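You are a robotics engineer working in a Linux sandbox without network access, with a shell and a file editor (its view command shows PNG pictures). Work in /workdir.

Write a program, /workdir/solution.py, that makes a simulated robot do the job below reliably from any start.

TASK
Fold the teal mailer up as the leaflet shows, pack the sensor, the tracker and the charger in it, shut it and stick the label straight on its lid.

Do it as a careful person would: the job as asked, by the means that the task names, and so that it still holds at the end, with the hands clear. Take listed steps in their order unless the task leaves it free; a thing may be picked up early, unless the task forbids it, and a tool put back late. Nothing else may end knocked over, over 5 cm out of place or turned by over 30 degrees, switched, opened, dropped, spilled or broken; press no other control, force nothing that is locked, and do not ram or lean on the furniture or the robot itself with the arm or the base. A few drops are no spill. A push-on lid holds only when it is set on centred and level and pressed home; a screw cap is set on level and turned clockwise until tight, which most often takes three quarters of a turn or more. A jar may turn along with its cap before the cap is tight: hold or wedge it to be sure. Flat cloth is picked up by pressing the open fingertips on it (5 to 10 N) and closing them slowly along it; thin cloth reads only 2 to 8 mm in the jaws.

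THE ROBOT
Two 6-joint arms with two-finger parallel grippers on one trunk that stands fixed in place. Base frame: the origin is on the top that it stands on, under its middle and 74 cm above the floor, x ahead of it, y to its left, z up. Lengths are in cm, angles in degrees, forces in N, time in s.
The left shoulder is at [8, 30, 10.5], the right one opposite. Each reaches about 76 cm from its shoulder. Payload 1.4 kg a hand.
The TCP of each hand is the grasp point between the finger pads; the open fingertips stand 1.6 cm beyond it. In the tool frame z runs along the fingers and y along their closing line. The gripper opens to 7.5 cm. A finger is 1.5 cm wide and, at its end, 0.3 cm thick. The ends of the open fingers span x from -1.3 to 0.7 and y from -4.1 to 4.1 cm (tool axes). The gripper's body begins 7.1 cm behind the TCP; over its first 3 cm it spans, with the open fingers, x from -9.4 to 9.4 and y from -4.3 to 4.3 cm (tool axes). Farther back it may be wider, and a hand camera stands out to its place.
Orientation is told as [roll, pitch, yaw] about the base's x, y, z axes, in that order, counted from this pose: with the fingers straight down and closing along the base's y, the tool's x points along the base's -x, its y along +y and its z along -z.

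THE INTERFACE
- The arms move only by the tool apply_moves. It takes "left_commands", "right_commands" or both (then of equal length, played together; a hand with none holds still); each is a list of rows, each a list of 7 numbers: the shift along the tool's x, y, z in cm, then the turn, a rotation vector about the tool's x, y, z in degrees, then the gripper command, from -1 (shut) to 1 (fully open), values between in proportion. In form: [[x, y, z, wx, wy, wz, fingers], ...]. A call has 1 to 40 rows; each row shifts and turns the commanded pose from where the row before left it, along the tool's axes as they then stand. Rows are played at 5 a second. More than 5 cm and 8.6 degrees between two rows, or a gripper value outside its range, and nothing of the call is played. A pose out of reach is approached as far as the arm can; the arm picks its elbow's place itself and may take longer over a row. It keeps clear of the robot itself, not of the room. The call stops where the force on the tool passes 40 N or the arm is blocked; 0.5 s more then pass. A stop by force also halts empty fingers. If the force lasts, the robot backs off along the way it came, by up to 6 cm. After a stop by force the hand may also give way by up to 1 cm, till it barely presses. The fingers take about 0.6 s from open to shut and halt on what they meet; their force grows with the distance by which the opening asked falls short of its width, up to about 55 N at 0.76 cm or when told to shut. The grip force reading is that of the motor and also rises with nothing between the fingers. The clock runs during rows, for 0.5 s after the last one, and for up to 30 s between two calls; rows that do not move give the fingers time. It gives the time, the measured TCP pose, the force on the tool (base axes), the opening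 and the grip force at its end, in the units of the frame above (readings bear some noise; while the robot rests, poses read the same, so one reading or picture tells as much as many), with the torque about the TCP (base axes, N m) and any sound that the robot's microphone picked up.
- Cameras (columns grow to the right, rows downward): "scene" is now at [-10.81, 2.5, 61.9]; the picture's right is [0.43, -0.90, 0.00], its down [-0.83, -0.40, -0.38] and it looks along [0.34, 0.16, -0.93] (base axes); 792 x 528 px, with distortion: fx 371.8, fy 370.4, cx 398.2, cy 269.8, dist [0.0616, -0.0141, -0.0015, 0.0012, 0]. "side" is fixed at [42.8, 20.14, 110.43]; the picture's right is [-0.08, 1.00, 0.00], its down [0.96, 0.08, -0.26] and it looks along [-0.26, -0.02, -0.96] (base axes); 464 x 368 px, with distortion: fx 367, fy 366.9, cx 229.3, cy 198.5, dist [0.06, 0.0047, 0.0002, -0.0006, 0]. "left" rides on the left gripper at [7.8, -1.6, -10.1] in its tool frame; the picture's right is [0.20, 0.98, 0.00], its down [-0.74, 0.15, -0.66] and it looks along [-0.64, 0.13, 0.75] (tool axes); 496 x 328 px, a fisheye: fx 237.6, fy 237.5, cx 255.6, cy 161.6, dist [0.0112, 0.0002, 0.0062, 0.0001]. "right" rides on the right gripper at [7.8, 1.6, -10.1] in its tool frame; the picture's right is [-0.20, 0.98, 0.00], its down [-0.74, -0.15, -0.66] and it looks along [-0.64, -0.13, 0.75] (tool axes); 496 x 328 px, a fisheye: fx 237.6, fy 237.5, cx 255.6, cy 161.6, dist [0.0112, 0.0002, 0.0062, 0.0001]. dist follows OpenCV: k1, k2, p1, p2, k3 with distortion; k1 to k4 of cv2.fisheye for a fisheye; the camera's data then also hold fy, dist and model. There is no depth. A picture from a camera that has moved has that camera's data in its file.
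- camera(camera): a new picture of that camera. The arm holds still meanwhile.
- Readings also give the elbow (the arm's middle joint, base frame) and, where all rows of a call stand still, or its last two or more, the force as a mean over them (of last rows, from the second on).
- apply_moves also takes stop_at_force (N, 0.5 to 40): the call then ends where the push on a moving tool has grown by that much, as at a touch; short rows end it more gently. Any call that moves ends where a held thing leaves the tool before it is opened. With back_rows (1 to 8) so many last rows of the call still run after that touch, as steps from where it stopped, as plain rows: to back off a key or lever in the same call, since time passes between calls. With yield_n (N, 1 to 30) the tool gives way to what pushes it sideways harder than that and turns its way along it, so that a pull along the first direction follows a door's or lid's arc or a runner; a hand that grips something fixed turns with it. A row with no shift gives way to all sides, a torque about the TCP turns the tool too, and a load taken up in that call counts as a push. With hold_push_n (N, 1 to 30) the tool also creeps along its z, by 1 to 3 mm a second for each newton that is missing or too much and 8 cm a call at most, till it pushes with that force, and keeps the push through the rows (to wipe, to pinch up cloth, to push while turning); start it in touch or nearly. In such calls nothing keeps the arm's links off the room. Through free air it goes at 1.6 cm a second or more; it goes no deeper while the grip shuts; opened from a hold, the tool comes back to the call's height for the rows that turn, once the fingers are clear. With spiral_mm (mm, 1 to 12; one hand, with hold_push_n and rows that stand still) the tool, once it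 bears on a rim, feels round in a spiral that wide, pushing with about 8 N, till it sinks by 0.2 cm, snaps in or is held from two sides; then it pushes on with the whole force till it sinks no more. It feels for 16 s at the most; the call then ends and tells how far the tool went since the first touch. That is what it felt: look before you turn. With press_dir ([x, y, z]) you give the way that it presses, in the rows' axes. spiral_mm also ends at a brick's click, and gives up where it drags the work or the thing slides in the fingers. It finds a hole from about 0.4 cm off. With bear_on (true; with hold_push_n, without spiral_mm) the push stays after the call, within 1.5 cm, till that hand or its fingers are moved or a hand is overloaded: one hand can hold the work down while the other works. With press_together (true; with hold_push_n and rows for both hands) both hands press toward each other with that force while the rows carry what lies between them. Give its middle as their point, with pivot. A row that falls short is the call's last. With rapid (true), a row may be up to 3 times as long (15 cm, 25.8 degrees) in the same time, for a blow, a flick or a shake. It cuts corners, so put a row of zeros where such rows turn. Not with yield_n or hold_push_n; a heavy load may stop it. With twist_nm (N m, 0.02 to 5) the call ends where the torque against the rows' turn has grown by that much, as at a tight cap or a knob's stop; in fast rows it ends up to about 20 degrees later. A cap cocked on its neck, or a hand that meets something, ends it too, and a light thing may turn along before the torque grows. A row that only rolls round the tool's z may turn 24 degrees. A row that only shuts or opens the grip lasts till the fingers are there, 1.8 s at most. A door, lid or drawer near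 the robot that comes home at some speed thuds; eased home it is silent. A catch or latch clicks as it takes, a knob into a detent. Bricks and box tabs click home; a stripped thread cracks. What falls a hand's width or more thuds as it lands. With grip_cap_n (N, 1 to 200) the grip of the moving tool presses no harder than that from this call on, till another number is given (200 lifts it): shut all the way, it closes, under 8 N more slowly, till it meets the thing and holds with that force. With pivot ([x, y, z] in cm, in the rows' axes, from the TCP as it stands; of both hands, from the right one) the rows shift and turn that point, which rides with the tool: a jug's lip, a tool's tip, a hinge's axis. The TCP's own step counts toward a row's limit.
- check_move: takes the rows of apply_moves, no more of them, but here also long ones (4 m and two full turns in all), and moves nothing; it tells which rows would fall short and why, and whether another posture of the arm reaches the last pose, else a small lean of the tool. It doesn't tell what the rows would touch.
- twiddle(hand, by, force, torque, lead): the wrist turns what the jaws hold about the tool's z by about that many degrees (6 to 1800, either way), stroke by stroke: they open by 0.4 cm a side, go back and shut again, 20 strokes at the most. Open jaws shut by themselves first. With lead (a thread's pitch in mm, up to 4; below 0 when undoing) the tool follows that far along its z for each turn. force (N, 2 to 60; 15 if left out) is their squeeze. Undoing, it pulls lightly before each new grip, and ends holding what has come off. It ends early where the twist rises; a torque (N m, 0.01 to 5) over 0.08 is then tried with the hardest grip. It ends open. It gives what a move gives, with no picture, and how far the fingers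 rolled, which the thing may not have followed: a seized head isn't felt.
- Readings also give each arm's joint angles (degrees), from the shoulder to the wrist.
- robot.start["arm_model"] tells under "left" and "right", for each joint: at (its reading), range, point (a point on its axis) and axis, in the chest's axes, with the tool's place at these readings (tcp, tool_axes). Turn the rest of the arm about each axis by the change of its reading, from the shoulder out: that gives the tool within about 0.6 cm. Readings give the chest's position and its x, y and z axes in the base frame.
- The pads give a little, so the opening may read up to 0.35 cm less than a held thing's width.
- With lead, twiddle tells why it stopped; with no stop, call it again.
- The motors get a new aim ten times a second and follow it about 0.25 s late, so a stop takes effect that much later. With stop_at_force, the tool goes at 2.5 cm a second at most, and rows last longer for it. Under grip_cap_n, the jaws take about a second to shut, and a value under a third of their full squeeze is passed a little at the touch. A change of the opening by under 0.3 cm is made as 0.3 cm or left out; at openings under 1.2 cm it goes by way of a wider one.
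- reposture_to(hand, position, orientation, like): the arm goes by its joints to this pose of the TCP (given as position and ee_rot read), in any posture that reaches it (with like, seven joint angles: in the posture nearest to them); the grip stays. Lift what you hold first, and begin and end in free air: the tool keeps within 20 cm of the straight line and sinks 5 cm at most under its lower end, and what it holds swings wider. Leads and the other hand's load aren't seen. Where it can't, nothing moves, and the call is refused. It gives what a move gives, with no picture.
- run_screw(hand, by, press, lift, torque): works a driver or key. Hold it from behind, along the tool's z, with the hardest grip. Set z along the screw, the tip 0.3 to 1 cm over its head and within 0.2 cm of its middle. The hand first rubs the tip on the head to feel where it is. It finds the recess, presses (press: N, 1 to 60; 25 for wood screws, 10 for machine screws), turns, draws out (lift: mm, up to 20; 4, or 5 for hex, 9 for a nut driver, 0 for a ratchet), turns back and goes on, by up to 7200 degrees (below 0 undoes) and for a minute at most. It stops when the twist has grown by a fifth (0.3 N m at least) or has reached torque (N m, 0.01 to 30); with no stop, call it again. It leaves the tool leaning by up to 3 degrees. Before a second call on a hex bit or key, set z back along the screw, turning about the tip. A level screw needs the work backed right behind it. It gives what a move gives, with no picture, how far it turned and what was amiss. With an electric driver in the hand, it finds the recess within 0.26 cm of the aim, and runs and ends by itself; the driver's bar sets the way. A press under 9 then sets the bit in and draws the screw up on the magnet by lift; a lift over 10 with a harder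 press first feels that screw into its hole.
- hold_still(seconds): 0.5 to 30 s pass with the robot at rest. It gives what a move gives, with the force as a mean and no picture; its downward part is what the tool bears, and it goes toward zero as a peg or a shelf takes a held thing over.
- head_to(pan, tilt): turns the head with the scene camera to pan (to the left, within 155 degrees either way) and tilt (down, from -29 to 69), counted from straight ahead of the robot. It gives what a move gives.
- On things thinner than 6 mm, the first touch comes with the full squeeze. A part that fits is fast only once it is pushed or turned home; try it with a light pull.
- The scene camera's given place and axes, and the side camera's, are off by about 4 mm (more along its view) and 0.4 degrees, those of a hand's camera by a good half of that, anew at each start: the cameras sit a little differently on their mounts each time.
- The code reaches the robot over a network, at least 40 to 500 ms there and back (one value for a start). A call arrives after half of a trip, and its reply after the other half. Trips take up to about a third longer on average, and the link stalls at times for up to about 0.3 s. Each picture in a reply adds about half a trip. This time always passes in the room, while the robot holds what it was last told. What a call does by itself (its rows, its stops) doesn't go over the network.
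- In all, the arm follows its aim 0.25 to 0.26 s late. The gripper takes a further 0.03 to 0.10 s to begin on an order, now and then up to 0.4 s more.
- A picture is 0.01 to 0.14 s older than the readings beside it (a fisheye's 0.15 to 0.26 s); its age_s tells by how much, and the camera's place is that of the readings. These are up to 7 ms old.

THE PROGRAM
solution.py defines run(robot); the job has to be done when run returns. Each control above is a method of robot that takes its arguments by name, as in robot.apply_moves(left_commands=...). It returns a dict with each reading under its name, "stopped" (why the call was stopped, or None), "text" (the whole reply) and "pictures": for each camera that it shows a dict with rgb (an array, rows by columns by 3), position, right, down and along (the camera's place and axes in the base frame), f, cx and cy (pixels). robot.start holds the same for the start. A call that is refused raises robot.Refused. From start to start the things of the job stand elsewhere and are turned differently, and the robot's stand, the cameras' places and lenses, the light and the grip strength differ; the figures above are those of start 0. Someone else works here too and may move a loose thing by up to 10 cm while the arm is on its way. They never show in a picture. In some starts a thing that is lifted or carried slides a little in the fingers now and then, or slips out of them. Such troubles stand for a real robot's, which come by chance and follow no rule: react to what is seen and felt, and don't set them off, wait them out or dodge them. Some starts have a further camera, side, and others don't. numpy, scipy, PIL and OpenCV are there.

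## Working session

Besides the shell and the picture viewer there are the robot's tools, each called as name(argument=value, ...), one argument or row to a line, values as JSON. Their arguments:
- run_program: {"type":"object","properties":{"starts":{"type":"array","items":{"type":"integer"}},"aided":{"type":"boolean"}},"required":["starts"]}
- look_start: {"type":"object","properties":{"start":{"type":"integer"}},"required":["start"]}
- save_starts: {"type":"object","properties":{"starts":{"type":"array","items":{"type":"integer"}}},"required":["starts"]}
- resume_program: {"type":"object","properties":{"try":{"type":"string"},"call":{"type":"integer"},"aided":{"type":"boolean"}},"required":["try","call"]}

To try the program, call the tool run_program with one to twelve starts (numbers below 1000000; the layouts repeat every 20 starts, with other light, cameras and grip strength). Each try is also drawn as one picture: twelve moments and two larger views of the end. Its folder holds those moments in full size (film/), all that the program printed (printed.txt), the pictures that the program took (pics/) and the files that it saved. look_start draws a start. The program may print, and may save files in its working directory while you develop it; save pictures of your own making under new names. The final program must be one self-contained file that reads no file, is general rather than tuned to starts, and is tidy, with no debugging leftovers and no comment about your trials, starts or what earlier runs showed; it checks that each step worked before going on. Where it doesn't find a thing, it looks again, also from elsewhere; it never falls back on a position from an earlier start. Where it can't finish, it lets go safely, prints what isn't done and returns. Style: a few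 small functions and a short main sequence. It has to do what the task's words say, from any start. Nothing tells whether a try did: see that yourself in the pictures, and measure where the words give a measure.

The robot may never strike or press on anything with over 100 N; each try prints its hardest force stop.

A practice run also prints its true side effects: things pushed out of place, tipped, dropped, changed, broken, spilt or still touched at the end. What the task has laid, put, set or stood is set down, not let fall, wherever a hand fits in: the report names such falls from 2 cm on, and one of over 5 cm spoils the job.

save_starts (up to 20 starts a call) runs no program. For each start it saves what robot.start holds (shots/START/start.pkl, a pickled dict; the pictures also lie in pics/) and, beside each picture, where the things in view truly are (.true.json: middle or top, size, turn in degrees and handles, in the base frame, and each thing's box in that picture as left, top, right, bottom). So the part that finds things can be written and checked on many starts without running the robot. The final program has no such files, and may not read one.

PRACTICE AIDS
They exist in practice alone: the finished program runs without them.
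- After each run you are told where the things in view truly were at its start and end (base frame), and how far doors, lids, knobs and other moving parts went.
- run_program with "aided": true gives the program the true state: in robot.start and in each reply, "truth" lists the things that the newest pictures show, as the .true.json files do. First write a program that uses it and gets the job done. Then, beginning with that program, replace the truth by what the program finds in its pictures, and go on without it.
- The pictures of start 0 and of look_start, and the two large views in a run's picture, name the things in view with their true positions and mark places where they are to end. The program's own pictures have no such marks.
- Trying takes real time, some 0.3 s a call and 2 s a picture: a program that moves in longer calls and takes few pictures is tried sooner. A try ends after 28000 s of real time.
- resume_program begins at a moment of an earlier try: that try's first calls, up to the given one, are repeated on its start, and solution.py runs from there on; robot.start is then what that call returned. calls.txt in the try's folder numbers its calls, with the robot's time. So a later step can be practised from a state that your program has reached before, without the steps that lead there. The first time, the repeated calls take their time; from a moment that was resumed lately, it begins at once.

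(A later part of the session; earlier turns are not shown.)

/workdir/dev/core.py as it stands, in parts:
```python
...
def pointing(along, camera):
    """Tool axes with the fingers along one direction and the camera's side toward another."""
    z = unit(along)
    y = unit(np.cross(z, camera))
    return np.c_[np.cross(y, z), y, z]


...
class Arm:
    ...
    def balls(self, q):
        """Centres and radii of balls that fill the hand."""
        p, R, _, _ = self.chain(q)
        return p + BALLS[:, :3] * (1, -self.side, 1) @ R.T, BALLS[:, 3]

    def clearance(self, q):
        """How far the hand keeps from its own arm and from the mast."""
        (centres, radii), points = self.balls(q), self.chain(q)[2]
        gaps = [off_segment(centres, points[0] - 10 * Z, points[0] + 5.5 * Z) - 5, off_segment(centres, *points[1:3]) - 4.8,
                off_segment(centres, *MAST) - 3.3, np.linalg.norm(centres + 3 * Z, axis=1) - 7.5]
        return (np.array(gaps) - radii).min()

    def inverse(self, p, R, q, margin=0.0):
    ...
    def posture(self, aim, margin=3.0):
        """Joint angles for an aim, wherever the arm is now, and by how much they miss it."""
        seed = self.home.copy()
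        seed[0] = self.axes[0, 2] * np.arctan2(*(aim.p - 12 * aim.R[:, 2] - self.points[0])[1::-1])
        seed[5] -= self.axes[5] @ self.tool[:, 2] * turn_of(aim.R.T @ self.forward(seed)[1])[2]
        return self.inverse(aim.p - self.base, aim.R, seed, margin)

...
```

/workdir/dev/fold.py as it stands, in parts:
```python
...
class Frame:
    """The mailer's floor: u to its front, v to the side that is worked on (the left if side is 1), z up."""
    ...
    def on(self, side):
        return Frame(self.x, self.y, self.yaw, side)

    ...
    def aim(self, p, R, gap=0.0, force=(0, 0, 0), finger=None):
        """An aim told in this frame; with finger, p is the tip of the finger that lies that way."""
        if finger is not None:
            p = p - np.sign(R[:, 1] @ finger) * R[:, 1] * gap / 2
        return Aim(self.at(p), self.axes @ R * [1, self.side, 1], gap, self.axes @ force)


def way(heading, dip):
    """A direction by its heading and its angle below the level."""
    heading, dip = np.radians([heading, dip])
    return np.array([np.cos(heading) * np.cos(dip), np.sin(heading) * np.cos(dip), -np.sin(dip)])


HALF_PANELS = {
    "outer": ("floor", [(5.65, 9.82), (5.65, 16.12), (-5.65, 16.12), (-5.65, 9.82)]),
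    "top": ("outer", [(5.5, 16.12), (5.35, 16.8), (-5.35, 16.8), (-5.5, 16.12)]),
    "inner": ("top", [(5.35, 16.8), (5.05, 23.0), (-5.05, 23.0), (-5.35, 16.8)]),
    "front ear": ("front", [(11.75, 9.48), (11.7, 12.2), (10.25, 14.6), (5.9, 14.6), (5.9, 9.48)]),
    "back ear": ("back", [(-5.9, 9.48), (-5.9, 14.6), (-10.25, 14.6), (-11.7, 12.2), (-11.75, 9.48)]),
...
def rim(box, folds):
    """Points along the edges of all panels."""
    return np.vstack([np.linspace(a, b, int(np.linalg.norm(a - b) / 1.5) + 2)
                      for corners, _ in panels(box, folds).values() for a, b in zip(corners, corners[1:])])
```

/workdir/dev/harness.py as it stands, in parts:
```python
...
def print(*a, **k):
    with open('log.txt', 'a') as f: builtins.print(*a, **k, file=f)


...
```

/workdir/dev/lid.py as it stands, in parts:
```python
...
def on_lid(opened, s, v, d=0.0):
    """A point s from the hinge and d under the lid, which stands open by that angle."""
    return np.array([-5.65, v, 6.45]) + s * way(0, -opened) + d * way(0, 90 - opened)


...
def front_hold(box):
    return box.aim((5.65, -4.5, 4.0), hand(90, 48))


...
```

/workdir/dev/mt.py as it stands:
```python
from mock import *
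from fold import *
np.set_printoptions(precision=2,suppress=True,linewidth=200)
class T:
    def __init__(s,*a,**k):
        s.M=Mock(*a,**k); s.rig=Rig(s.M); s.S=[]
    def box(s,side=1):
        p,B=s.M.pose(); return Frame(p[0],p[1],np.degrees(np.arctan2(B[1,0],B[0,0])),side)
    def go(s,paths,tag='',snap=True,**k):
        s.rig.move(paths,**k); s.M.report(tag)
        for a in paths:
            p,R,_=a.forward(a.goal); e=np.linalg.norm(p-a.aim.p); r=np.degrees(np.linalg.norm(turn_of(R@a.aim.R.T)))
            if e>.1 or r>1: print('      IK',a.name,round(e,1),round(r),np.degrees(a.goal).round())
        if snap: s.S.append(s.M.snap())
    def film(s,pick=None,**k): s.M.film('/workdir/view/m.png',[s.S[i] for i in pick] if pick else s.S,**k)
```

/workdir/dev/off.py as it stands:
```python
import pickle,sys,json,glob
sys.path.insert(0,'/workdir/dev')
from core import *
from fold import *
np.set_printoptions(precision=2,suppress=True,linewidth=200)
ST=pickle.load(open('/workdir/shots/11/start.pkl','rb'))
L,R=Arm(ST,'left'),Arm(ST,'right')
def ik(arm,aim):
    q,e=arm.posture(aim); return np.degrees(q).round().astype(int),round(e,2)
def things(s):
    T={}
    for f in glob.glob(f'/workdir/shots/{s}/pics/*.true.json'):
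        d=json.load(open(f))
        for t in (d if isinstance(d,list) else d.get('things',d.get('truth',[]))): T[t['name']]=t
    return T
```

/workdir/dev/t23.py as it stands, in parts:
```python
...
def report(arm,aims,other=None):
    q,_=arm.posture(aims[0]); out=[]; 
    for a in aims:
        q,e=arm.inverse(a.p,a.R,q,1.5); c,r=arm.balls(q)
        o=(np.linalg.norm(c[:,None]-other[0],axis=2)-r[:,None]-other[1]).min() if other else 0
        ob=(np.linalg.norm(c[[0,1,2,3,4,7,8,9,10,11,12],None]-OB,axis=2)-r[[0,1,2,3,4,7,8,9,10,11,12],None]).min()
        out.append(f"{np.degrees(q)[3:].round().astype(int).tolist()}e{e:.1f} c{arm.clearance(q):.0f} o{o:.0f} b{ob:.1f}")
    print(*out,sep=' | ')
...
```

resume_program(
  try="034_start5",
  call=129,
  aided=true,
)

```text
start 5: the program ran to its end; ended at 776 s after 305 calls; force stops 0; side effects: none; picture: runs/036_start5/film.png
truly, at the start (base frame, cm): teal mailer middle [20.9, 21.1, 0.2], turned 89.0 degrees; sensor middle [22.9, -8.3, 0.9], turned 99.0 degrees; teal mailer inside top [20.5, 21.1, 0.3], turned 89.0 degrees; tracker middle [13.7, -9.1, 0.9], turned 117.0 degrees; charger middle [3.3, -13.0, 0.9], turned 123.0 degrees; label middle [5.5, 50.1, 7.5], turned 108.0 degrees; teal mailer right front ear middle [29.7, 33.0, 0.2], turned to -0.0 degrees (shut 90.0, open 0.0); teal mailer front wall middle [29.6, 21.0, 0.2], turned to 0.0 degrees (shut 90.0, open 0.0); teal mailer right outer wall middle [21.0, 34.1, 0.2], turned to -0.0 degrees (shut 90.0, open 0.0); teal mailer right wall top middle [21.1, 37.6, 0.2], turned to 0.0 degrees (shut 90.0, open 0.0); teal mailer right inner wall middle [21.1, 41.1, 0.2], turned to 0.0 degrees (shut 90.0, open 0.0);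 teal mailer left front ear middle [29.4, 9.1, 0.2], turned to -0.0 degrees (shut 90.0, open 0.0); teal mailer right back ear middle [12.3, 33.2, 0.2], turned to 0.0 degrees (shut 90.0, open 0.0); teal mailer left outer wall middle [20.7, 8.1, 0.2], turned to -0.0 degrees (shut 90.0, open 0.0); teal mailer back wall middle [12.1, 21.2, 0.2], turned to -0.0 degrees (shut 90.0, open 0.0); teal mailer left wall top middle [20.7, 4.7, 0.2], turned to 0.0 degrees (shut 90.0, open 0.0)
truly, at the end (base frame, cm): teal mailer middle [25.4, -1.9, 0.2], turned 7.0 degrees; sensor middle [30.3, -1.1, 1.2], turned -83.0 degrees; teal mailer inside top [25.4, -1.5, 0.3], turned 7.0 degrees; tracker middle [25.2, -1.8, 1.2], turned 95.0 degrees; charger middle [19.9, -2.4, 1.2], turned 95.0 degrees; label middle [5.5, 50.1, 7.5], turned 108.0 degrees; teal mailer tuck flap middle [24.3, 7.1, 19.8], turned to -0.8 degrees (shut 90.0, open 0.0); teal mailer front wall middle [26.1, -7.5, 3.3], turned to 89.5 degrees (shut 90.0, open 0.0); teal mailer right lid wing middle [33.5, 3.8, 12.4], turned to 90.7 degrees (shut 90.0, open 0.0); teal mailer lid middle [24.6, 5.0, 11.8], turned to -15.3 degrees (shut 90.0, open 0.0); teal mailer right front ear middle [35.3, -3.9, 3.2], turned to 89.5 degrees (shut 90.0, open 0.0); teal mailer back wall middle [24.7, 3.7, 3.3], turned to 90.7 degrees (shut 90.0, open 0.0); teal mailer left front ear middle [16.4, -6.2, 3.2], turned to 89.5 degrees (shut 90.0, open 0.0); teal mailer right wall top middle [34.9, -0.7, 6.5], turned to 87.7 degrees (shut 90.0, open 0.0); teal mailer right inner wall middle [34.5, -0.8, 3.4], turned to 91.6 degrees (shut 90.0, open 0.0); teal mailer right outer wall middle [35.2, -0.7, 3.3], turned to 89.6 degrees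 (shut 90.0, open 0.0)
truly, parts that move: teal mailer right front ear turns from 90 (shut) to 0 (open) degrees: -0 at the start, -69.3 to 157.8 on the way, 89.5 at the end; teal mailer front wall turns from 90 (shut) to 0 (open) degrees: 0 at the start, 0 to 158.5 on the way, 89.5 at the end; teal mailer right outer wall turns from 90 (shut) to 0 (open) degrees: -0 at the start, -3.6 to 90.5 on the way, 89.6 at the end; teal mailer right wall top turns from 90 (shut) to 0 (open) degrees: 0 at the start, -0.9 to 98.2 on the way, 87.7 at the end; teal mailer right inner wall turns from 90 (shut) to 0 (open) degrees: 0 at the start, 0 to 95.1 on the way, 91.6 at the end; teal mailer left front ear turns from 90 (shut) to 0 (open) degrees: -0 at the start, -69.3 to 157.4 on the way, 89.5 at the end; teal mailer right back ear turns from 90 (shut) to 0 (open) degrees: 0 at the start, -71.4 to 156.7 on the way, 89.5 at the end; teal mailer left outer wall turns from 90 (shut) to 0 (open) degrees: -0 at the start, -1.7 to 90.5 on the way, 89.6 at the end
```

```bash
cd /workdir; cut -c1-190 runs/036_start5/log.txt
```

```text
resumed /workdir/runs/034_start5/ck_6.mark
  T 131  box [29.5, -1.7, 0.2] -101 tilt 0 lid -43 +fe -34 front 88 -be -38 back 85 -fe -34
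  T 133  box [29.5, -1.7, 0.2] -101 tilt 0 lid -43 +fe -34 front 88 -be -38 back 85 -fe -34
grip right (5.65, 0) [ 0.    0.17 -0.98] 6 6
136 246.2  r aim [37.9  0.   3. ] err [-0.2  0.4 -0.7] [ 1. -0.  1.] F [ 0. -1.  3.] w 0.2
  T 140  box [32.1, 0.9, 0.2] 0 tilt 0 +fe -34 +be -29
144 268.3 l aim [-4.4 12.6  4.2] is [-4.1 13.4  4.3] rot 2 F [-4.  3.  0.] w 0.2
  T 145  box [32.0, 1.0, 0.2] 0 tilt 0 +be 22 -be -34 -fe -34
146 274.7 l aim [-4.3  6.4  4.2] is [-3.8  5.4  4.3] rot 3 F [ 4. -4.  1.] w 0.2
  T 147  box [32.0, 1.0, 0.2] 0 tilt 0 +be 155 back 90 -be -34 lid -45 -fe -34
149 289.5 l aim [-2.3  9.2  4.2] is [-1.2  9.2  4.2] rot 1 F [ 5. -3.  2.] w 0.2
  T 150  box [32.0, 1.0, 0.2] 0 tilt 0 +be 95 -be -34 +fe -34 back 90
  T 152  box [32.0, 1.0, 0.2] 0 tilt 0 +be 94 -be -34 -fe -34 +fe -34 lid -45
154 299.0 l aim [ 7.1 12.6  4.2] is [ 7.3 12.5  4.2] rot 1 F [-0.  0.  3.] w 0.2
  T 155  box [32.2, 1.0, 0.2] -1 tilt 0 +fe -24 -outer -2 -be -34 -fe -34 +be 94
156 305.2 l aim [4.3 6.4 4.2] is [4.6 6.6 4.6] rot 1 F [-6.  5. -2.] w 0.2
  T 157  box [32.2, 1.0, 0.3] -1 tilt 1 +fe 156 front 91 -be -34 +be 94 -fe -34 back 85
159 320.0 l aim [2.3 9.2 4.2] is [2.8 9.2 4.3] rot 1 F [ 4. -3.  3.] w 0.2
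  T 160  box [32.2, 1.0, 0.2] -1 tilt 0 +fe 97 +be 94 -be -34 front 91 -fe -34
  T 162  box [32.2, 1.0, 0.2] -1 tilt 0 -be -34 +fe 94 +be 94 -fe -34 front 90
== 7 step call 165 t 330.5 cpu 1
  T 167  box [32.2, 1.0, 0.2] -1 tilt 0 +be 94 +fe 94
171 343.4 r aim [-4.4 12.6  4.2] is [-4.8 13.4  3.5] rot 3 F [-2.  2.  1.] w 0.2
  T 172  box [31.6, 1.0, 0.3] -3 tilt 0 -be 24 +inner 2 +be 94 +fe 94
173 349.7 r aim [-4.3  6.4  4.2] is [-4.5  5.1  3.6] rot 2 F [ 4. -4.  3.] w 0.2
  T 174  box [31.6, 1.0, 0.2] -3 tilt 0 -be 158 +inner 2 back 91 +be 94 +fe 94 lid -45
176 364.7 r aim [-2.3  9.2  4.2] is [-1.9  9.   3.3] rot 1 F [ 5. -3.  3.] w 0.2
  T 177  box [31.6, 1.0, 0.2] -3 tilt 0 -be 97 +inner 2 +be 93 +fe 94 -fe -34
  T 179  box [31.6, 1.0, 0.2] -3 tilt 0 +inner 2 -be 95 +be 93 +fe 94 -fe -34 back 86
181 374.0 r aim [ 7.1 12.6  4.2] is [ 6.6 12.8  3.3] rot 1 F [-1.  1.  4.] w 0.2
  T 182  box [31.8, 1.0, 0.3] -2 tilt 1 -fe -26 +inner 2 +outer -4 +be 93 +fe 94 -be 95
183 380.3 r aim [4.3 6.4 4.2] is [4.1 6.5 3.9] rot 1 F [-6.  6. -0.] w 0.2
  T 184  box [32.1, 0.9, 0.5] -1 tilt 2 -fe 156 +inner 2 +outer 2 front 92 +be 93 -be 95 +fe 94 back 84
186 395.1 r aim [2.3 9.2 4.2] is [2.1 9.4 3.4] rot 1 F [ 3. -3.  3.] w 0.2
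  T 187  box [32.1, 0.9, 0.2] -1 tilt 0 -fe 96 +inner 2 -be 95 +be 93 +fe 94 front 92
  T 189  box [32.1, 0.9, 0.2] -1 tilt 0 +inner 2 -fe 94 +be 93 -be 95 +fe 94 front 91
== 8 step call 192 t 403.6 cpu 1
  T 194  box [32.1, 0.9, 0.2] -1 tilt 0 +be 93 +fe 94
     ! 212 430.7 stopped: stopped in row 5 (left hand): the held thing left the tool; the comman
213 431.4 l aim [-1.5  9.5  4.3] is [-1.   9.3  3.8] rot 0 F [ 7. -3. -1.] w 1.84
     ! 214 434.4 stopped: stopped in row 8 (left hand): the held thing left the tool; the comman heard: click, click
215 435.2 l aim [-1.5  9.5  2.8] is [-1.2  9.7  0.4] rot 1 F [-5.  1.  2.] w 0.92
  T 216  box [32.0, 1.0, 0.2] -1 tilt 0 +outer 90 +inner 95 +be 90 +top 86 +fe 90 -be 95 -fe 94 front 90
0.88 6.2
219 439.0 l aim [-1.5  9.5  4.3] is [-1.8  9.7  3.9] rot 2 F [ 1.  2. -3.] w 1.84
220 441.5 l aim [-1.5  9.5  2.8] is [-1.9  9.6  3.3] rot 1 F [ 2.  0. 30.] w 0.88
  T 221  box [32.1, 1.0, 0.2] -1 tilt 0 +top 85 +be 90 +inner 95 +outer 90 -be 95 +fe 90 -fe 94 front 90
0.8 33.2
  T 228  box [32.1, 1.0, 0.2] -1 tilt 0 +top 85 +outer 90 +be 90 +fe 90 +inner 94 -fe 94
== 9 <lambda> call 229 t 453.6 cpu 1
  T 231  box [32.1, 1.0, 0.2] -1 tilt 0 +top 85 +outer 90 +fe 90 +inner 94 -fe 94
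     ! 248 479.5 stopped: stopped in row 5 (right hand): the held thing left the tool; the comma
249 480.2 r aim [-1.2  9.5  4.5] is [-0.7  9.2  3.2] rot 1 F [-1. -2. -8.] w 1.8
     ! 250 482.6 heard: click, click
250 482.6 r aim [-1.2  9.5  3. ] is [-0.7  9.8  0.8] rot 1 F [ 1. -1. 12.] w 0.95
  T 251  box [32.1, 0.9, 0.2] -1 tilt 0 -outer 90 -inner 97 -be 90 +inner 94 -top 83 +outer 90 -fe 90 +fe 90 +top 85 back 89
0.88 8.5
254 486.4 r aim [-1.2  9.5  4.5] is [-1.4  9.5  4.1] rot 1 F [ 0.  1. -3.] w 1.84
255 488.9 r aim [-1.2  9.5  3. ] is [-1.5  9.8  3.5] rot 1 F [ 1. -1. 29.] w 0.88
  T 256  box [32.1, 0.9, 0.2] -1 tilt 0 -top 83 -inner 98 -outer 90 -be 90 +inner 94 +outer 90 -fe 90 +fe 90 +top 85 back 89
0.8 32.9
  T 263  box [32.1, 0.9, 0.2] -1 tilt 0 +top 85 +outer 90 +fe 90 +inner 94 -top 83 -outer 90 -fe 90 -inner 97
== 10 <lambda> call 264 t 501.1 cpu 1
  T 266  box [32.1, 0.9, 0.2] -1 tilt 0 +top 85 +outer 90 +fe 90 +inner 94 -top 83 -outer 90 -fe 90 -inner 97
  T 268  box [32.1, 0.9, 0.2] -1 tilt 0
grip left (5.65, 0) [ 0.   -0.17 -0.98] 3 3
271 512.7  l aim [32.2  4.   3. ] err [-0.3  0.4 -0.3] [ 1.  1. -1.] F [ 0. -0.  5.] w 0.2
  T 275  box [28.0, 0.3, 0.2] 44 tilt 0 lid -44
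  T 277  box [28.0, 0.3, 0.2] 44 tilt 0 lid -44
283 530.7 r aim [-9.8 11.9 10.8] is [-9.8 11.9 10.8] rot 0 F [-1.  0.  1.] w 0.2
283 530.7 l aim [ 5.6 -4.5  4. ] is [ 6.  -4.5  3.8] rot 1 F [0. 2. 1.] w 0.24
  T 284  box [28.1, 0.6, 0.3] 44 tilt 1 lid -45
285 533.1 r aim [-7.8 10.3 12.7] is [-7.8 10.3 13. ] rot 1 F [-6. -2. -3.] w 0.2
  T 286  box [28.2, 0.7, 0.2] 44 tilt 0 -wing 59 lid -45
287 535.6 r aim [-7.8  7.  12.7] is [-7.7  6.9 13.1] rot 1 F [ 5. -1.  3.] w 0.2
  T 288  box [28.2, 0.7, 0.2] 44 tilt 0 -wing 120 lid -45
289 537.3 r aim [-8.7  5.7 11.8] is [-8.7  5.5 12.2] rot 1 F [ 4. -4.  4.] w 0.2
  T 290  box [28.2, 0.7, 0.2] 43 tilt 0 -wing 152 lid -45
  T 292  box [28.2, 0.7, 0.2] 44 tilt 0 -wing 152 lid -45
  T 294  box [28.2, 0.7, 0.2] 44 tilt 0 -wing 92 lid -45
     ? IK right 0.6 [42. 13. 71. 88. 91. -4.]
  T 296  box [28.2, 0.7, 0.2] 44 tilt 0 -wing 91 lid -45
  T 299  box [28.2, 0.7, 0.2] 44 tilt 0 -wing 91 lid -45
== 11 step call 300 t 559.0 cpu 1
  T 302  box [28.2, 0.7, 0.2] 44 tilt 0 -wing 91 lid -45
  T 304  box [28.2, 0.7, 0.2] 44 tilt 0 -wing 91 lid -45
grip right (5.65, 0) [ 0.    0.17 -0.98] 5 5
307 573.5  r aim [32.2 -4.   3. ] err [-0.3 -0.1 -0.2] [-1.  1.  0.] F [2. 3. 4.] w 0.2
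  T 311  box [27.4, -0.3, 0.2] -45 tilt 0 lid -44
  T 313  box [27.4, -0.3, 0.2] -45 tilt 0 lid -44
319 591.4 l aim [-9.9 12.  10.7] is [-9.7 12.1 10.7] rot 0 F [-1.  1.  0.] w 0.2
319 591.4 r aim [ 5.6 -4.5  4. ] is [ 6.  -4.4  4. ] rot 0 F [-1. -2.  3.] w 0.27
  T 320  box [27.5, -0.4, 0.2] -45 tilt 0 lid -44
321 593.9 l aim [-7.8 10.3 12.7] is [-7.5 10.4 12.9] rot 1 F [-0.  2. -2.] w 0.2
  T 322  box [27.7, -0.5, 0.2] -45 tilt 0 +wing 59 lid -45
323 596.3 l aim [-7.8  7.  12.7] is [-7.5  6.8 12.9] rot 2 F [ 4. -1.  3.] w 0.2
  T 324  box [27.6, -0.5, 0.2] -45 tilt 0 +wing 120 lid -46
325 598.2 l aim [-8.8  5.7 11.8] is [-8.5  5.4 11.9] rot 2 F [ 3. -2.  3.] w 0.2
  T 326  box [27.6, -0.5, 0.2] -45 tilt 0 +wing 152 lid -46
  T 328  box [27.6, -0.5, 0.2] -45 tilt 0 +wing 152 lid -46
  T 330  box [27.6, -0.5, 0.2] -45 tilt 0 +wing 93 lid -45
     ? IK left 0.7 [41. 13. 74. 85. 91. -6.]
  T 332  box [27.6, -0.5, 0.2] -45 tilt 0 +wing 91 lid -45 -wing 91
  T 335  box [27.6, -0.5, 0.2] -45 tilt 0 +wing 91 lid -45
== 12 step call 336 t 620.4 cpu 1
  T 338  box [27.6, -0.5, 0.2] -45 tilt 0 +wing 91 lid -45
  T 340  box [27.6, -0.5, 0.2] -45 tilt 0 +wing 91 lid -45
grip right (5.65, 0) [ 0.    0.17 -0.98] 3 3
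343 629.9  r aim [25.2 -5.6  3. ] err [-0.   0.  -0.1] [-0.  0.  0.] F [2. 2. 7.] w 0.2
  T 347  box [25.2, 0.1, 0.2] -91 tilt 0 lid -45 +wing 91 -wing 91
== 13 across call 348 t 636.3 cpu 0
  T 350  box [25.2, 0.1, 0.2] -91 tilt 0 lid -45 +wing 91 -wing 91
356 646.9 sensor r aim [ 21.3 -32.    0.5] err [ 0.   0.  -0.1] [ 0.  0. -0.] F [ 1. -1.  4.] w 4.42
362 657.3 down r aim [30.4  0.4  0.8] err [-0.  -0.2  0.5] [ 0. -0.  0.] F [-1.  0.  9.] w 4.42
  T 367  box [25.2, 0.1, 0.2] -91 tilt 0 lid -45 +wing 91 -wing 91
{'sensor': (array([-0.2,  5. ,  1.2]), -91.0, 0), 'tracker': (array([34.8,  4.8,  0.9]), -1.0, 0), 'charger': (array([28. ,  5.1,  0.9]), 0.0, 0)}
372 673.0 charger r aim [ 29.8 -28.    0.5] err [ 0.1 -0.1  0. ] [-0. -0. -1.] F [-0. -1.  4.] w 4.28
377 684.1 down r aim [20.   0.6  0.8] err [ 0.1 -0.1  0.8] [-0. -0. -1.] F [ 1. -0. 11.] w 4.28
  T 382  box [25.2, 0.1, 0.2] -90 tilt 0 lid -45 +wing 91 -wing 91
{'sensor': (array([-0.1,  5. ,  1.2]), -91.0, 0), 'tracker': (array([34.9,  4.2,  0.9]), -1.0, 0), 'charger': (array([-0.2, -5.3,  1.2]), 88.0, 0)}
388 699.1 tracker r aim [ 29.4 -34.8   0.5] err [ 0.   0.1 -0. ] [ 0.  0. -0.] F [ 1. -2.  5.] w 3.88
393 708.2 down r aim [25.2  0.5  0.8] err [-0.1 -0.   0.4] [ 0.  0. -1.] F [ 0. -1.  9.] w 3.88
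  T 398  box [25.2, 0.1, 0.2] -90 tilt 0 lid -45 +wing 91 -wing 91
{'sensor': (array([-0.2,  5. ,  1.2]), -91.0, 0), 'tracker': (array([-0.2, -0.1,  1.2]), 88.0, 0), 'charger': (array([-0.2, -5.5,  1.2]), 87.0, 0)}
== 14 pack call 399 t 716.3 cpu 1
  T 401  box [25.2, 0.1, 0.2] -90 tilt 0 lid -45 +wing 91 -wing 91
     ! 402 720.9 right hand out of reach, a: row 19 (row 19: the arm would meet the robot's body; short by 0.5 cm a
  T 408  box [25.2, 0.1, 0.2] -90 tilt 0 lid -45 -wing 91 +wing 91
  T 410 held box [25.1, 0.1, 0.3] -90 tilt 1 lid -18 -wing 91 +wing 91
  T 413 free 105 0.5 box [25.1, 0.1, 0.2] -90 tilt 0 lid -35 -wing 91 +wing 91
  T 415 held box [25.1, 0.2, 0.3] -90 tilt 1 lid -17 -wing 91 +wing 91
  T 418 free 105 3 box [25.1, 0.2, 0.2] -90 tilt 0 lid -32 -wing 91 +wing 91
  T 420 held box [25.1, 0.2, 0.3] -90 tilt 1 lid -17 -wing 91 +wing 91
  T 423 free 105 8 box [25.0, 0.2, 0.2] -90 tilt 0 lid -32 -wing 91 +wing 91
  T 425 held box [25.0, 0.2, 0.4] -90 tilt 1 -wing 91 +wing 91
  T 428 free 88 8 box [25.0, 0.2, 0.2] -90 tilt 1 lid -14 -wing 91 +wing 91
  T 430 later box [25.0, 0.2, 0.3] -90 tilt 1 lid -14 -wing 91 +wing 91
     ! 431 769.7 right hand out of reach, a: row 3 (row 3: the arm would meet the robot's body; short by 1.3 cm and
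     ! 432 770.4 right hand out of reach, a: row 1 (row 1: the arm would meet the robot's body; short by 2.4 cm and
== 15 creep call 434 t 775.8 cpu 1
```

```bash
cd /workdir/dev
cat > t24.py <<'E'
from off import *
from steps import *
from lid import on_lid
import itertools
BODY=[0,1,2,3,4,7,8,9,10,11,12]
def tuck_grip(box,opened,fold,v,skew,cam,r=3.6):
    out=way(0,fold-opened)
    along=-out*np.cos(np.radians(skew))+Y*np.sin(np.radians(skew))
    return box.aim(on_lid(opened,11.05,v)+r*out,pointing(along,cam*Y))
def score(arm,box,v,skew,cam,o0,o1,end):
    q=None; m=99; ob=99
    for t in np.linspace(0,1,6):
        opened,fold=o0+(o1-o0)*t,end*t
        a=tuck_grip(box,opened,fold,v,skew,cam)
        q,e=arm.posture(a) if q is None else arm.inverse(a.p,a.R,q,1)
        if e>.1: return None
        d=np.degrees(q); lim=np.degrees(arm.limits)
        m=min(m,(d-lim[:,0]).min(),(lim[:,1]-d).min(),d[4]-10,170-d[4],5*arm.clearance(q))
        if t>.5:
            c,r=arm.balls(q); OB=rim(box,{'front':90,'back':90,'lid':90-opened,'tuck':fold,**{(n,s):90 for n in HALF_PANELS for s in (1,-1)}})
            ob=min(ob,(np.linalg.norm(c[BODY,None]-OB,axis=2)-r[BODY,None]).min())
    return round(m),round(ob,1)
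if __name__=='__main__':
 for end in (130,150):
  for yaw in (-45,-70,-90,-110,-135,-160,180):
    res=[]
    for arm,(x,y),skew,cam in itertools.product((L,R),((27,0),(27,-8),(27,8)),(-60,-45,-30,-15,15,30,45,60),(1,-1)):
        s=score(arm,Frame(x,y,yaw),2*np.sign(skew),skew,cam,135,135,end)
        if s and s[0]>2: res.append((min(s[0],10*s[1]+10),s,arm.name[0],y,skew,cam))
    print(end,yaw,[r[1:] for r in sorted(res)[::-1][:4]])
E
time python3 t24.py | sed 's/np.float64//g'
```

```text
130 -45 [((11, (0.8)), 'r', 0, 45, -1), ((11, (0.8)), 'r', -8, 45, -1), ((16, (-0.5)), 'r', 8, 60, -1), ((16, (-0.5)), 'r', 0, 60, -1)]
130 -70 [((6, (-0.5)), 'r', -8, 60, -1)]
130 -90 []
130 -110 [((4, (-0.4)), 'l', 8, 60, -1)]
130 -135 [((16, (-0.3)), 'l', 8, 45, -1), ((12, (-0.3)), 'l', 0, 45, -1), ((7, (-0.3)), 'l', -8, 45, -1), ((24, (-0.4)), 'l', -8, 60, -1)]
130 -160 [((10, (-0.3)), 'l', -8, 45, -1), ((20, (-0.4)), 'l', -8, 60, -1), ((14, (-0.4)), 'l', 0, 60, -1), ((5, (-0.4)), 'l', 8, 60, -1)]
130 180 []
150 -45 []
150 -70 []
150 -90 []
150 -110 []
150 -135 []
150 -160 []
150 180 []
real	0m7.566s
user	0m7.504s
sys	0m0.112s
```

```bash
cd /workdir/dev; cat > t25.py <<'E'
from t24 import *
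from lid import front_hold
for end,o1 in ((135,140),(150,155),(150,165),(160,175)):
  for yaw in (-30,-45,-60):
    res=[]
    for (x,y),skew,v in itertools.product(((28,0),(28,-4)),(30,38,45,52),(0,2,4)):
        s=score(R,Frame(x,y,yaw),v,skew,-1,135,o1,end)
        if s and s[0]>2: res.append((min(s[0],10*s[1]+10),s,y,skew,v))
    print(end,o1,yaw,[r[1:] for r in sorted(res)[::-1][:3]])
b=Frame(28,0,-45); h=front_hold(b.on(-1)); qh,e=L.posture(h); print(np.degrees(qh).round(),e,L.clearance(qh))
import t23
t23.OB=rim(b,{'front':90,'back':90,'lid':-70,'tuck':150,**{(n,s):90 for n in HALF_PANELS for s in (1,-1)}})
t23.report(R,[tuck_grip(b,135+25*t,150*t,2,45,-1) for t in np.linspace(0,1,6)],L.balls(qh))
E
python3 t25.py | sed 's/np.float64//g'
```

```text
135 140 -30 [((17, (0.3)), 0, 45, 4), ((11, (0.6)), 0, 38, 4), ((9, (1.3)), 0, 38, 2)]
135 140 -45 [((21, (0.3)), -4, 45, 4), ((16, (0.3)), 0, 45, 4), ((15, (0.3)), -4, 45, 2)]
135 140 -60 [((11, (-0.0)), -4, 52, 4), ((7, (-0.5)), -4, 52, 2), ((3, (0.5)), -4, 52, 0)]
150 155 -30 [((7, (-0.4)), 0, 52, 4), ((9, (-0.5)), 0, 38, 2), ((5, (-0.1)), 0, 30, 4)]
150 155 -45 [((15, (-0.4)), 0, 52, 4), ((13, (-0.4)), -4, 52, 4), ((11, (-0.4)), 0, 52, 0)]
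150 155 -60 [((11, (-0.4)), -4, 52, 4), ((3, (-0.4)), -4, 52, 0), ((7, (-0.8)), -4, 52, 2)]
150 165 -30 [((8, (-0.1)), -4, 30, 4), ((7, (-0.2)), -4, 30, 2), ((7, (-0.2)), -4, 30, 0)]
150 165 -45 [((19, (-0.4)), 0, 52, 4), ((19, (-0.4)), -4, 52, 4), ((12, (-0.4)), 0, 52, 0)]
150 165 -60 [((11, (-0.4)), -4, 52, 4), ((3, (-0.4)), -4, 52, 0), ((7, (-0.8)), -4, 52, 2)]
160 175 -30 [((7, (-0.0)), 0, 52, 4), ((17, (-0.4)), 0, 45, 4), ((9, (-0.6)), 0, 38, 2)]
160 175 -45 [((12, (0.2)), 0, 52, 0), ((19, (-0.0)), 0, 52, 4), ((19, (-0.0)), -4, 52, 4)]
160 175 -60 [((11, (-0.0)), -4, 52, 4), ((7, (-0.5)), -4, 52, 2), ((3, (0.2)), -4, 52, 0)]
[  32.   44.   67.   83.   44. -109.] 0.00018185352838961252 15.774010855012186
[74, 149, 23]e0.0 c4 o15 b7.4 | [55, 131, 23]e0.0 c5 o14 b7.2 | [37, 109, 27]e0.0 c6 o11 b6.0 | [16, 86, 36]e0.0 c8 o6 b4.3 | [-13, 64, 51]e0.0 c9 o-0 b2.2 | [-63, 51, 77]e0.0 c9 o1 b-0.7
```

```bash
cd /workdir/dev; cat t16.py mj.py; sed -n 1,75p mock.py | cut -c1-260
```

```text
from mj import *
j=MJ(26,0,-90,angles={'wing':94},most={'wing':157})
try:
    b=lid.lower_lid(j)
    lid.tuck_in(j,b)
except Stuck as e: print(e)
print(len(j.S))
j.film(pick=list(range(0,len(j.S)))[:20],views=((0,10),),centre=(26,0,10),scale=6,size=(300,220))
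from mt import *
import steps, lid, builtins
LOCK=('front','back','fear','bear','outer','top','inner')
class MJ(steps.Base):
    edge=34
    def __init__(s,x=27.5,y=-.4,yaw=180,angles=None,most=None,items=(),**k):
        s.M=Mock(x,y,yaw,angles={**{n:90 for n in LOCK},'lid':-45,**(angles or {})},lock=LOCK,most={'lid':90,**(most or {})},**k)
        b=s.M.m.body('floor'); b.mass[0]+=.12
        super().__init__(s.M); s.S=[]
        s.aside(s.left,s.right); s.M.log={}
    def look(s):
        p,B=s.M.pose(); s.box=Frame(p[0],p[1],np.degrees(np.arctan2(B[1,0],B[0,0]))); return s.box
    def opened(s): return 90-s.M.angles()['lid']
    def film(s,pick=None,**k): s.M.film('/workdir/view/m.png',[s.S[i] for i in pick] if pick else s.S,**k)
def truth(job,tag='',**k): job.M.report(tag); job.S.append(job.M.snap())
def show(job,*a): pass
def local(job,box,*arms):
    for a in arms:
        at = lambda p: (box.axes.T @ (p - box.at((0, 0, 0)))).round(1)
        p, R = a.pose()
        print('       ',a.name[0], 'aim', at(a.aim.p), 'is', at(p), 'rot', round(np.degrees(np.linalg.norm(turn_of(R @ a.aim.R.T)))), 'F', (box.axes.T @ a.force).round(), 'w', a.gap, np.degrees(a.goal).round())
for m in (steps,lid): m.truth,m.show,m.local=truth,show,local
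"""My own rough offline stand-in for the robot and the blank (design aid only)."""
import pickle, sys, copy, numpy as np, mujoco, cv2
from scipy.spatial import ConvexHull
from scipy.spatial.transform import Rotation as Rot
sys.path.insert(0,'/workdir/dev')
import core
from core import Arm, spin, turn, turn_of, DOWN, TIP, X, Y, Z
ST=pickle.load(open('/workdir/shots/11/start.pkl','rb')); ST.pop('pictures')
f=lambda v:' '.join(f'{x:.6g}' for x in np.ravel(v))
def rect(u0,u1,v0,v1): return [(u0,v0),(u1,v0),(u1,v1),(u0,v1)]
# name: parent, pivot(u,v), axis, polygon, crease length
PAN={'floor':(None,None,None,rect(-5.65,5.65,-9.82,9.82),0),
 'front':('floor',(5.65,0),(0,-1,0),rect(5.65,11.93,-9.48,9.48),19),
 'back':('floor',(-5.65,0),(0,1,0),rect(-11.95,-5.65,-9.48,9.48),19),
 'lid':('back',(-11.95,0),(0,1,0),rect(-23,-11.95,-8.65,8.65),17.3),
 'tuck':('lid',(-23,0),(0,1,0),[(-23,-8.3),(-23,8.3),(-26.6,8.3),(-28.1,7.6),(-28.65,6.3),(-28.65,-6.3),(-28.1,-7.6),(-26.6,-8.3)],16.6)}
for s,n in((1,'+'),(-1,'-')):
    ax=(s,0,0); m=lambda P,su=1:[(su*u,s*v) for u,v in P]
    ear=[(6.0,9.66),(11.75,9.66),(11.7,12.2),(10.25,14.6),(6.0,14.6)]
    PAN['fear'+n]=('front',(0,9.48*s),ax,m(ear),5.75); PAN['bear'+n]=('back',(0,9.48*s),ax,m(ear,-1),5.75)
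    PAN['outer'+n]=('floor',(0,9.82*s),ax,m(rect(-5.65,5.65,9.82,16.12)),11.3)
    PAN['top'+n]=('outer'+n,(0,16.12*s),ax,m(rect(-5.33,5.33,16.12,16.8)),10.6)
    PAN['inner'+n]=('top'+n,(0,16.8*s),ax,m([(-5.3,16.8),(5.3,16.8),(5.05,22.9),(-5.05,22.9)]),10.6)
    PAN['wing'+n]=('lid',(0,8.65*s),ax,m([(-12.1,8.65),(-12.4,9.6),(-13.1,11.0),(-14.6,12.6),(-16.9,14.1),(-20.4,14.1),(-22.2,8.65)]),10.1)
LONG={'front':'front wall','back':'back wall','lid':'lid','tuck':'tuck'}
class Mock:
    class Refused(Exception): pass
    def __init__(s,x=25.8,y=9.1,yaw=2,angles=None,zero=None,mu=0.5,mut=0.5,k=0.2,items=(),edge=34,seed=0,lock=(),most=None):
        s.k=k; s.rng=np.random.default_rng(seed); s.arms={n:Arm(ST,n) for n in('left','right')}; s.faces={}; assets=[]; s.zero=zero or {n:np.zeros(6) for n in s.arms}
        def mesh(name,P,rgb,extra=''):
            P=np.asarray(P,float)/100; assets.append(f'<mesh name="{name}" vertex="{f(P)}"/>'); s.faces[name]=(P,rgb)
            return f'<geom name="{name}" type="mesh" mesh="{name}" {extra}/>'
        box=lambda lo,hi:np.array([[a,b,c] for a in(lo[0],hi[0]) for b in(lo[1],hi[1]) for c in(lo[2],hi[2])],float)
        def tube(a,b,r,n=8):
            a,b=np.array(a,float),np.array(b,float); d=core.unit(b-a); e=core.unit(np.cross(d,[.3,.5,.8])); g=np.cross(d,e)
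            return np.array([p+r*(np.cos(t)*e+np.sin(t)*g) for p in(a,b) for t in np.arange(n)*2*np.pi/n])
        xml='';act='';eq=''
        for i,(n,a) in enumerate(s.arms.items()):
            P=a.points; T=a.tool; tcp=a.tip-T@TIP; W=lambda Q:np.asarray(Q,float)@T.T+tcp
            c=f'contype="{2<<i}" conaffinity="{1|(4>>i)}" friction="0.6" mass="0.25"'; D=(70,70,75)
            ax=a.axes[1]
            G=[mesh(n+'_sh',tube(P[0]*[1,1,0]+[1,0,5],P[0]*[1,1,0]+[1,0,14],4.5),D,c),
               mesh(n+'_up',tube(P[1],P[2],3.6),(225,225,225),c),
               mesh(n+'_fore',tube(P[2]+[2,0,3],P[3]+[-2,0,1],3.6),(225,225,225),c)+mesh(n+'_elb',tube(P[2]-4.5*ax,P[2]+4.5*ax,4.5),D,c),
               mesh(n+'_w1',np.r_[tube(P[3]-3.3*ax,P[3]+3.3*ax,3.1)],D,c)+mesh(n+'_w2',tube(P[4]+T@[0,0,-.0]+T@[0,0,0],P[4]+T@[-4.5,0,0],3.1),D,c),
               mesh(n+'_w3',W(tube([-4.4,0,-19],[-4.4,0,-13],3.0)),D,c),
               mesh(n+'_rail',W(box((-9.4,-4.3,-7.6),(0.8,4.3,-5.6))),D,c)+mesh(n+'_mot',W(tube([-4.4,0,-13],[-4.4,0,-7.6],3.3)),D,c)
               +mesh(n+'_cam',W(box((6.5,-1.3,-12.5),(9.4,1.3,-9.7))+[0,-1.6 if i==0 else 1.6,0]),(40,40,40),c.replace('0.25','0.02'))+mesh(n+'_stalk',W(tube([-1,0,-10],[7,-1.6 if i==0 else 1.6,-11],.6)),(40,40,40),c.replace('0.25','0.01'))]
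            for sg in(1,-1):
                F=[(x,sg*y,z) for xs,t,z in(((.5,-.8),.3,1.6),((.7,-1.5),.55,.5),((.9,-9),2.3,-5.5)) for x in xs for y in(0,t)]
                G[5]+=f'<body gravcomp="1"><joint name="{n}f{sg}" type="slide" axis="{f(T[:,1]*sg)}" range="0 .0375" damping="30" armature=".3"/>'+mesh(f'{n}_finger{sg}',W(F),(55,55,55),c.replace('0.6','0.9').replace('0.25','0.03')+' condim="4"')+'</body>'
            eq+=f'<joint joint1="{n}f1" joint2="{n}f-1" solref="0.004 1"/>'
            for j in range(6):
                xml+=f'<body name="{n}{j}" gravcomp="1"><joint name="{n}j{j}" pos="{f(P[j]/100)}" axis="{f(a.axes[j])}" damping="{core.STIFFNESS[j]*.09}" armature=".02" frictionloss="{core.STIFFNESS[j]*core.FRICTION[j]}" solimpfriction="0.999 0.9999 .001" solr
                act+=f'<position name="{n}j{j}" joint="{n}j{j}" kp="{core.STIFFNESS[j]}"/>'
            xml+='</body>'*6
            act+=f'<position name="{n}f" joint="{n}f1" kp="28000" forcerange="-110 110"/>'
        def panel(n):
            par,piv,ax,poly,ln=PAN[n]
            j='<freejoint name="box"/>' if par is None else f'<joint name="{n}" pos="{f(np.array([*piv,0])/100)}" axis="{f(ax)}" stiffness="{k*ln/19}" damping="{.004*ln/19}" armature="2e-5" frictionloss="{.003*ln/19}"/>'
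            g=mesh(n,[(u,v,z) for u,v in poly for z in(-.15,.15)],(60,160,150) if n[:4] not in('fear','bear') else (70,170,110),f'density="150" contype="1" conaffinity="1" friction="{mu}"')
            return f'<body name="{n}">{j}{g}'+''.join(panel(c) for c in PAN if PAN[c][0]==n)+'</body>'
        xml+=panel('floor')
        for i,(px,py,pa) in enumerate(items):
            xml+=f'<body name="item{i}" pos="{px/100} {py/100} .009" euler="0 0 {np.radians(pa)}"><freejoint/>'+mesh(f'item{i}',box((-3.4,-2.2,-.9),(3.4,2.2,.9)),(230,130,40),'mass=".04" friction=".5"')+'</body>'
        s.faces['table']=(box((-20,-45,-3),(edge,70,0))/100,(190,190,185))
        xml+=f'<geom name="table" type="box" size="{(edge+20)/200} .575 .015" pos="{(edge-20)/200} .125 -.015" friction="{mut}"/>'+mesh('pole',box((-3,-3,1.5),(3,3,40)),(60,60,90),'contype="1" conaffinity="1"')
        s.m=mujoco.MjModel.from_xml_string(f'<mujoco><compiler angle="radian"/><option timestep="0.002" integrator="implicitfast" cone="elliptic" impratio="10"><flag multiccd="enable"/></option><default><geom solref="0.004 1" solimp="0.99 0.999 0.0005"/></defa
        s.d=d=mujoco.MjData(s.m); m=s.m
        s.H=[n for n in PAN if n!='floor']; s.hq=np.array([m.joint(n).qposadr[0] for n in s.H]); s.dwell=np.zeros(len(s.H))
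        d.joint('box').qpos=[x/100,y/100,.0015,np.cos(np.radians(yaw/2)),0,0,np.sin(np.radians(yaw/2))]
        for n,a in (angles or {}).items():
            for h in s.H:
                if h==n or h[:-1]==n: d.joint(h).qpos=m.qpos_spring[m.joint(h).qposadr[0]]=np.radians(a)
        s.hj=np.array([m.joint(n).id for n in s.H]); s.lock=np.array([h in lock or h[:-1] in lock for h in s.H]); s.tau=np.array([.25*PAN[h][4]/19 for h in s.H])
```

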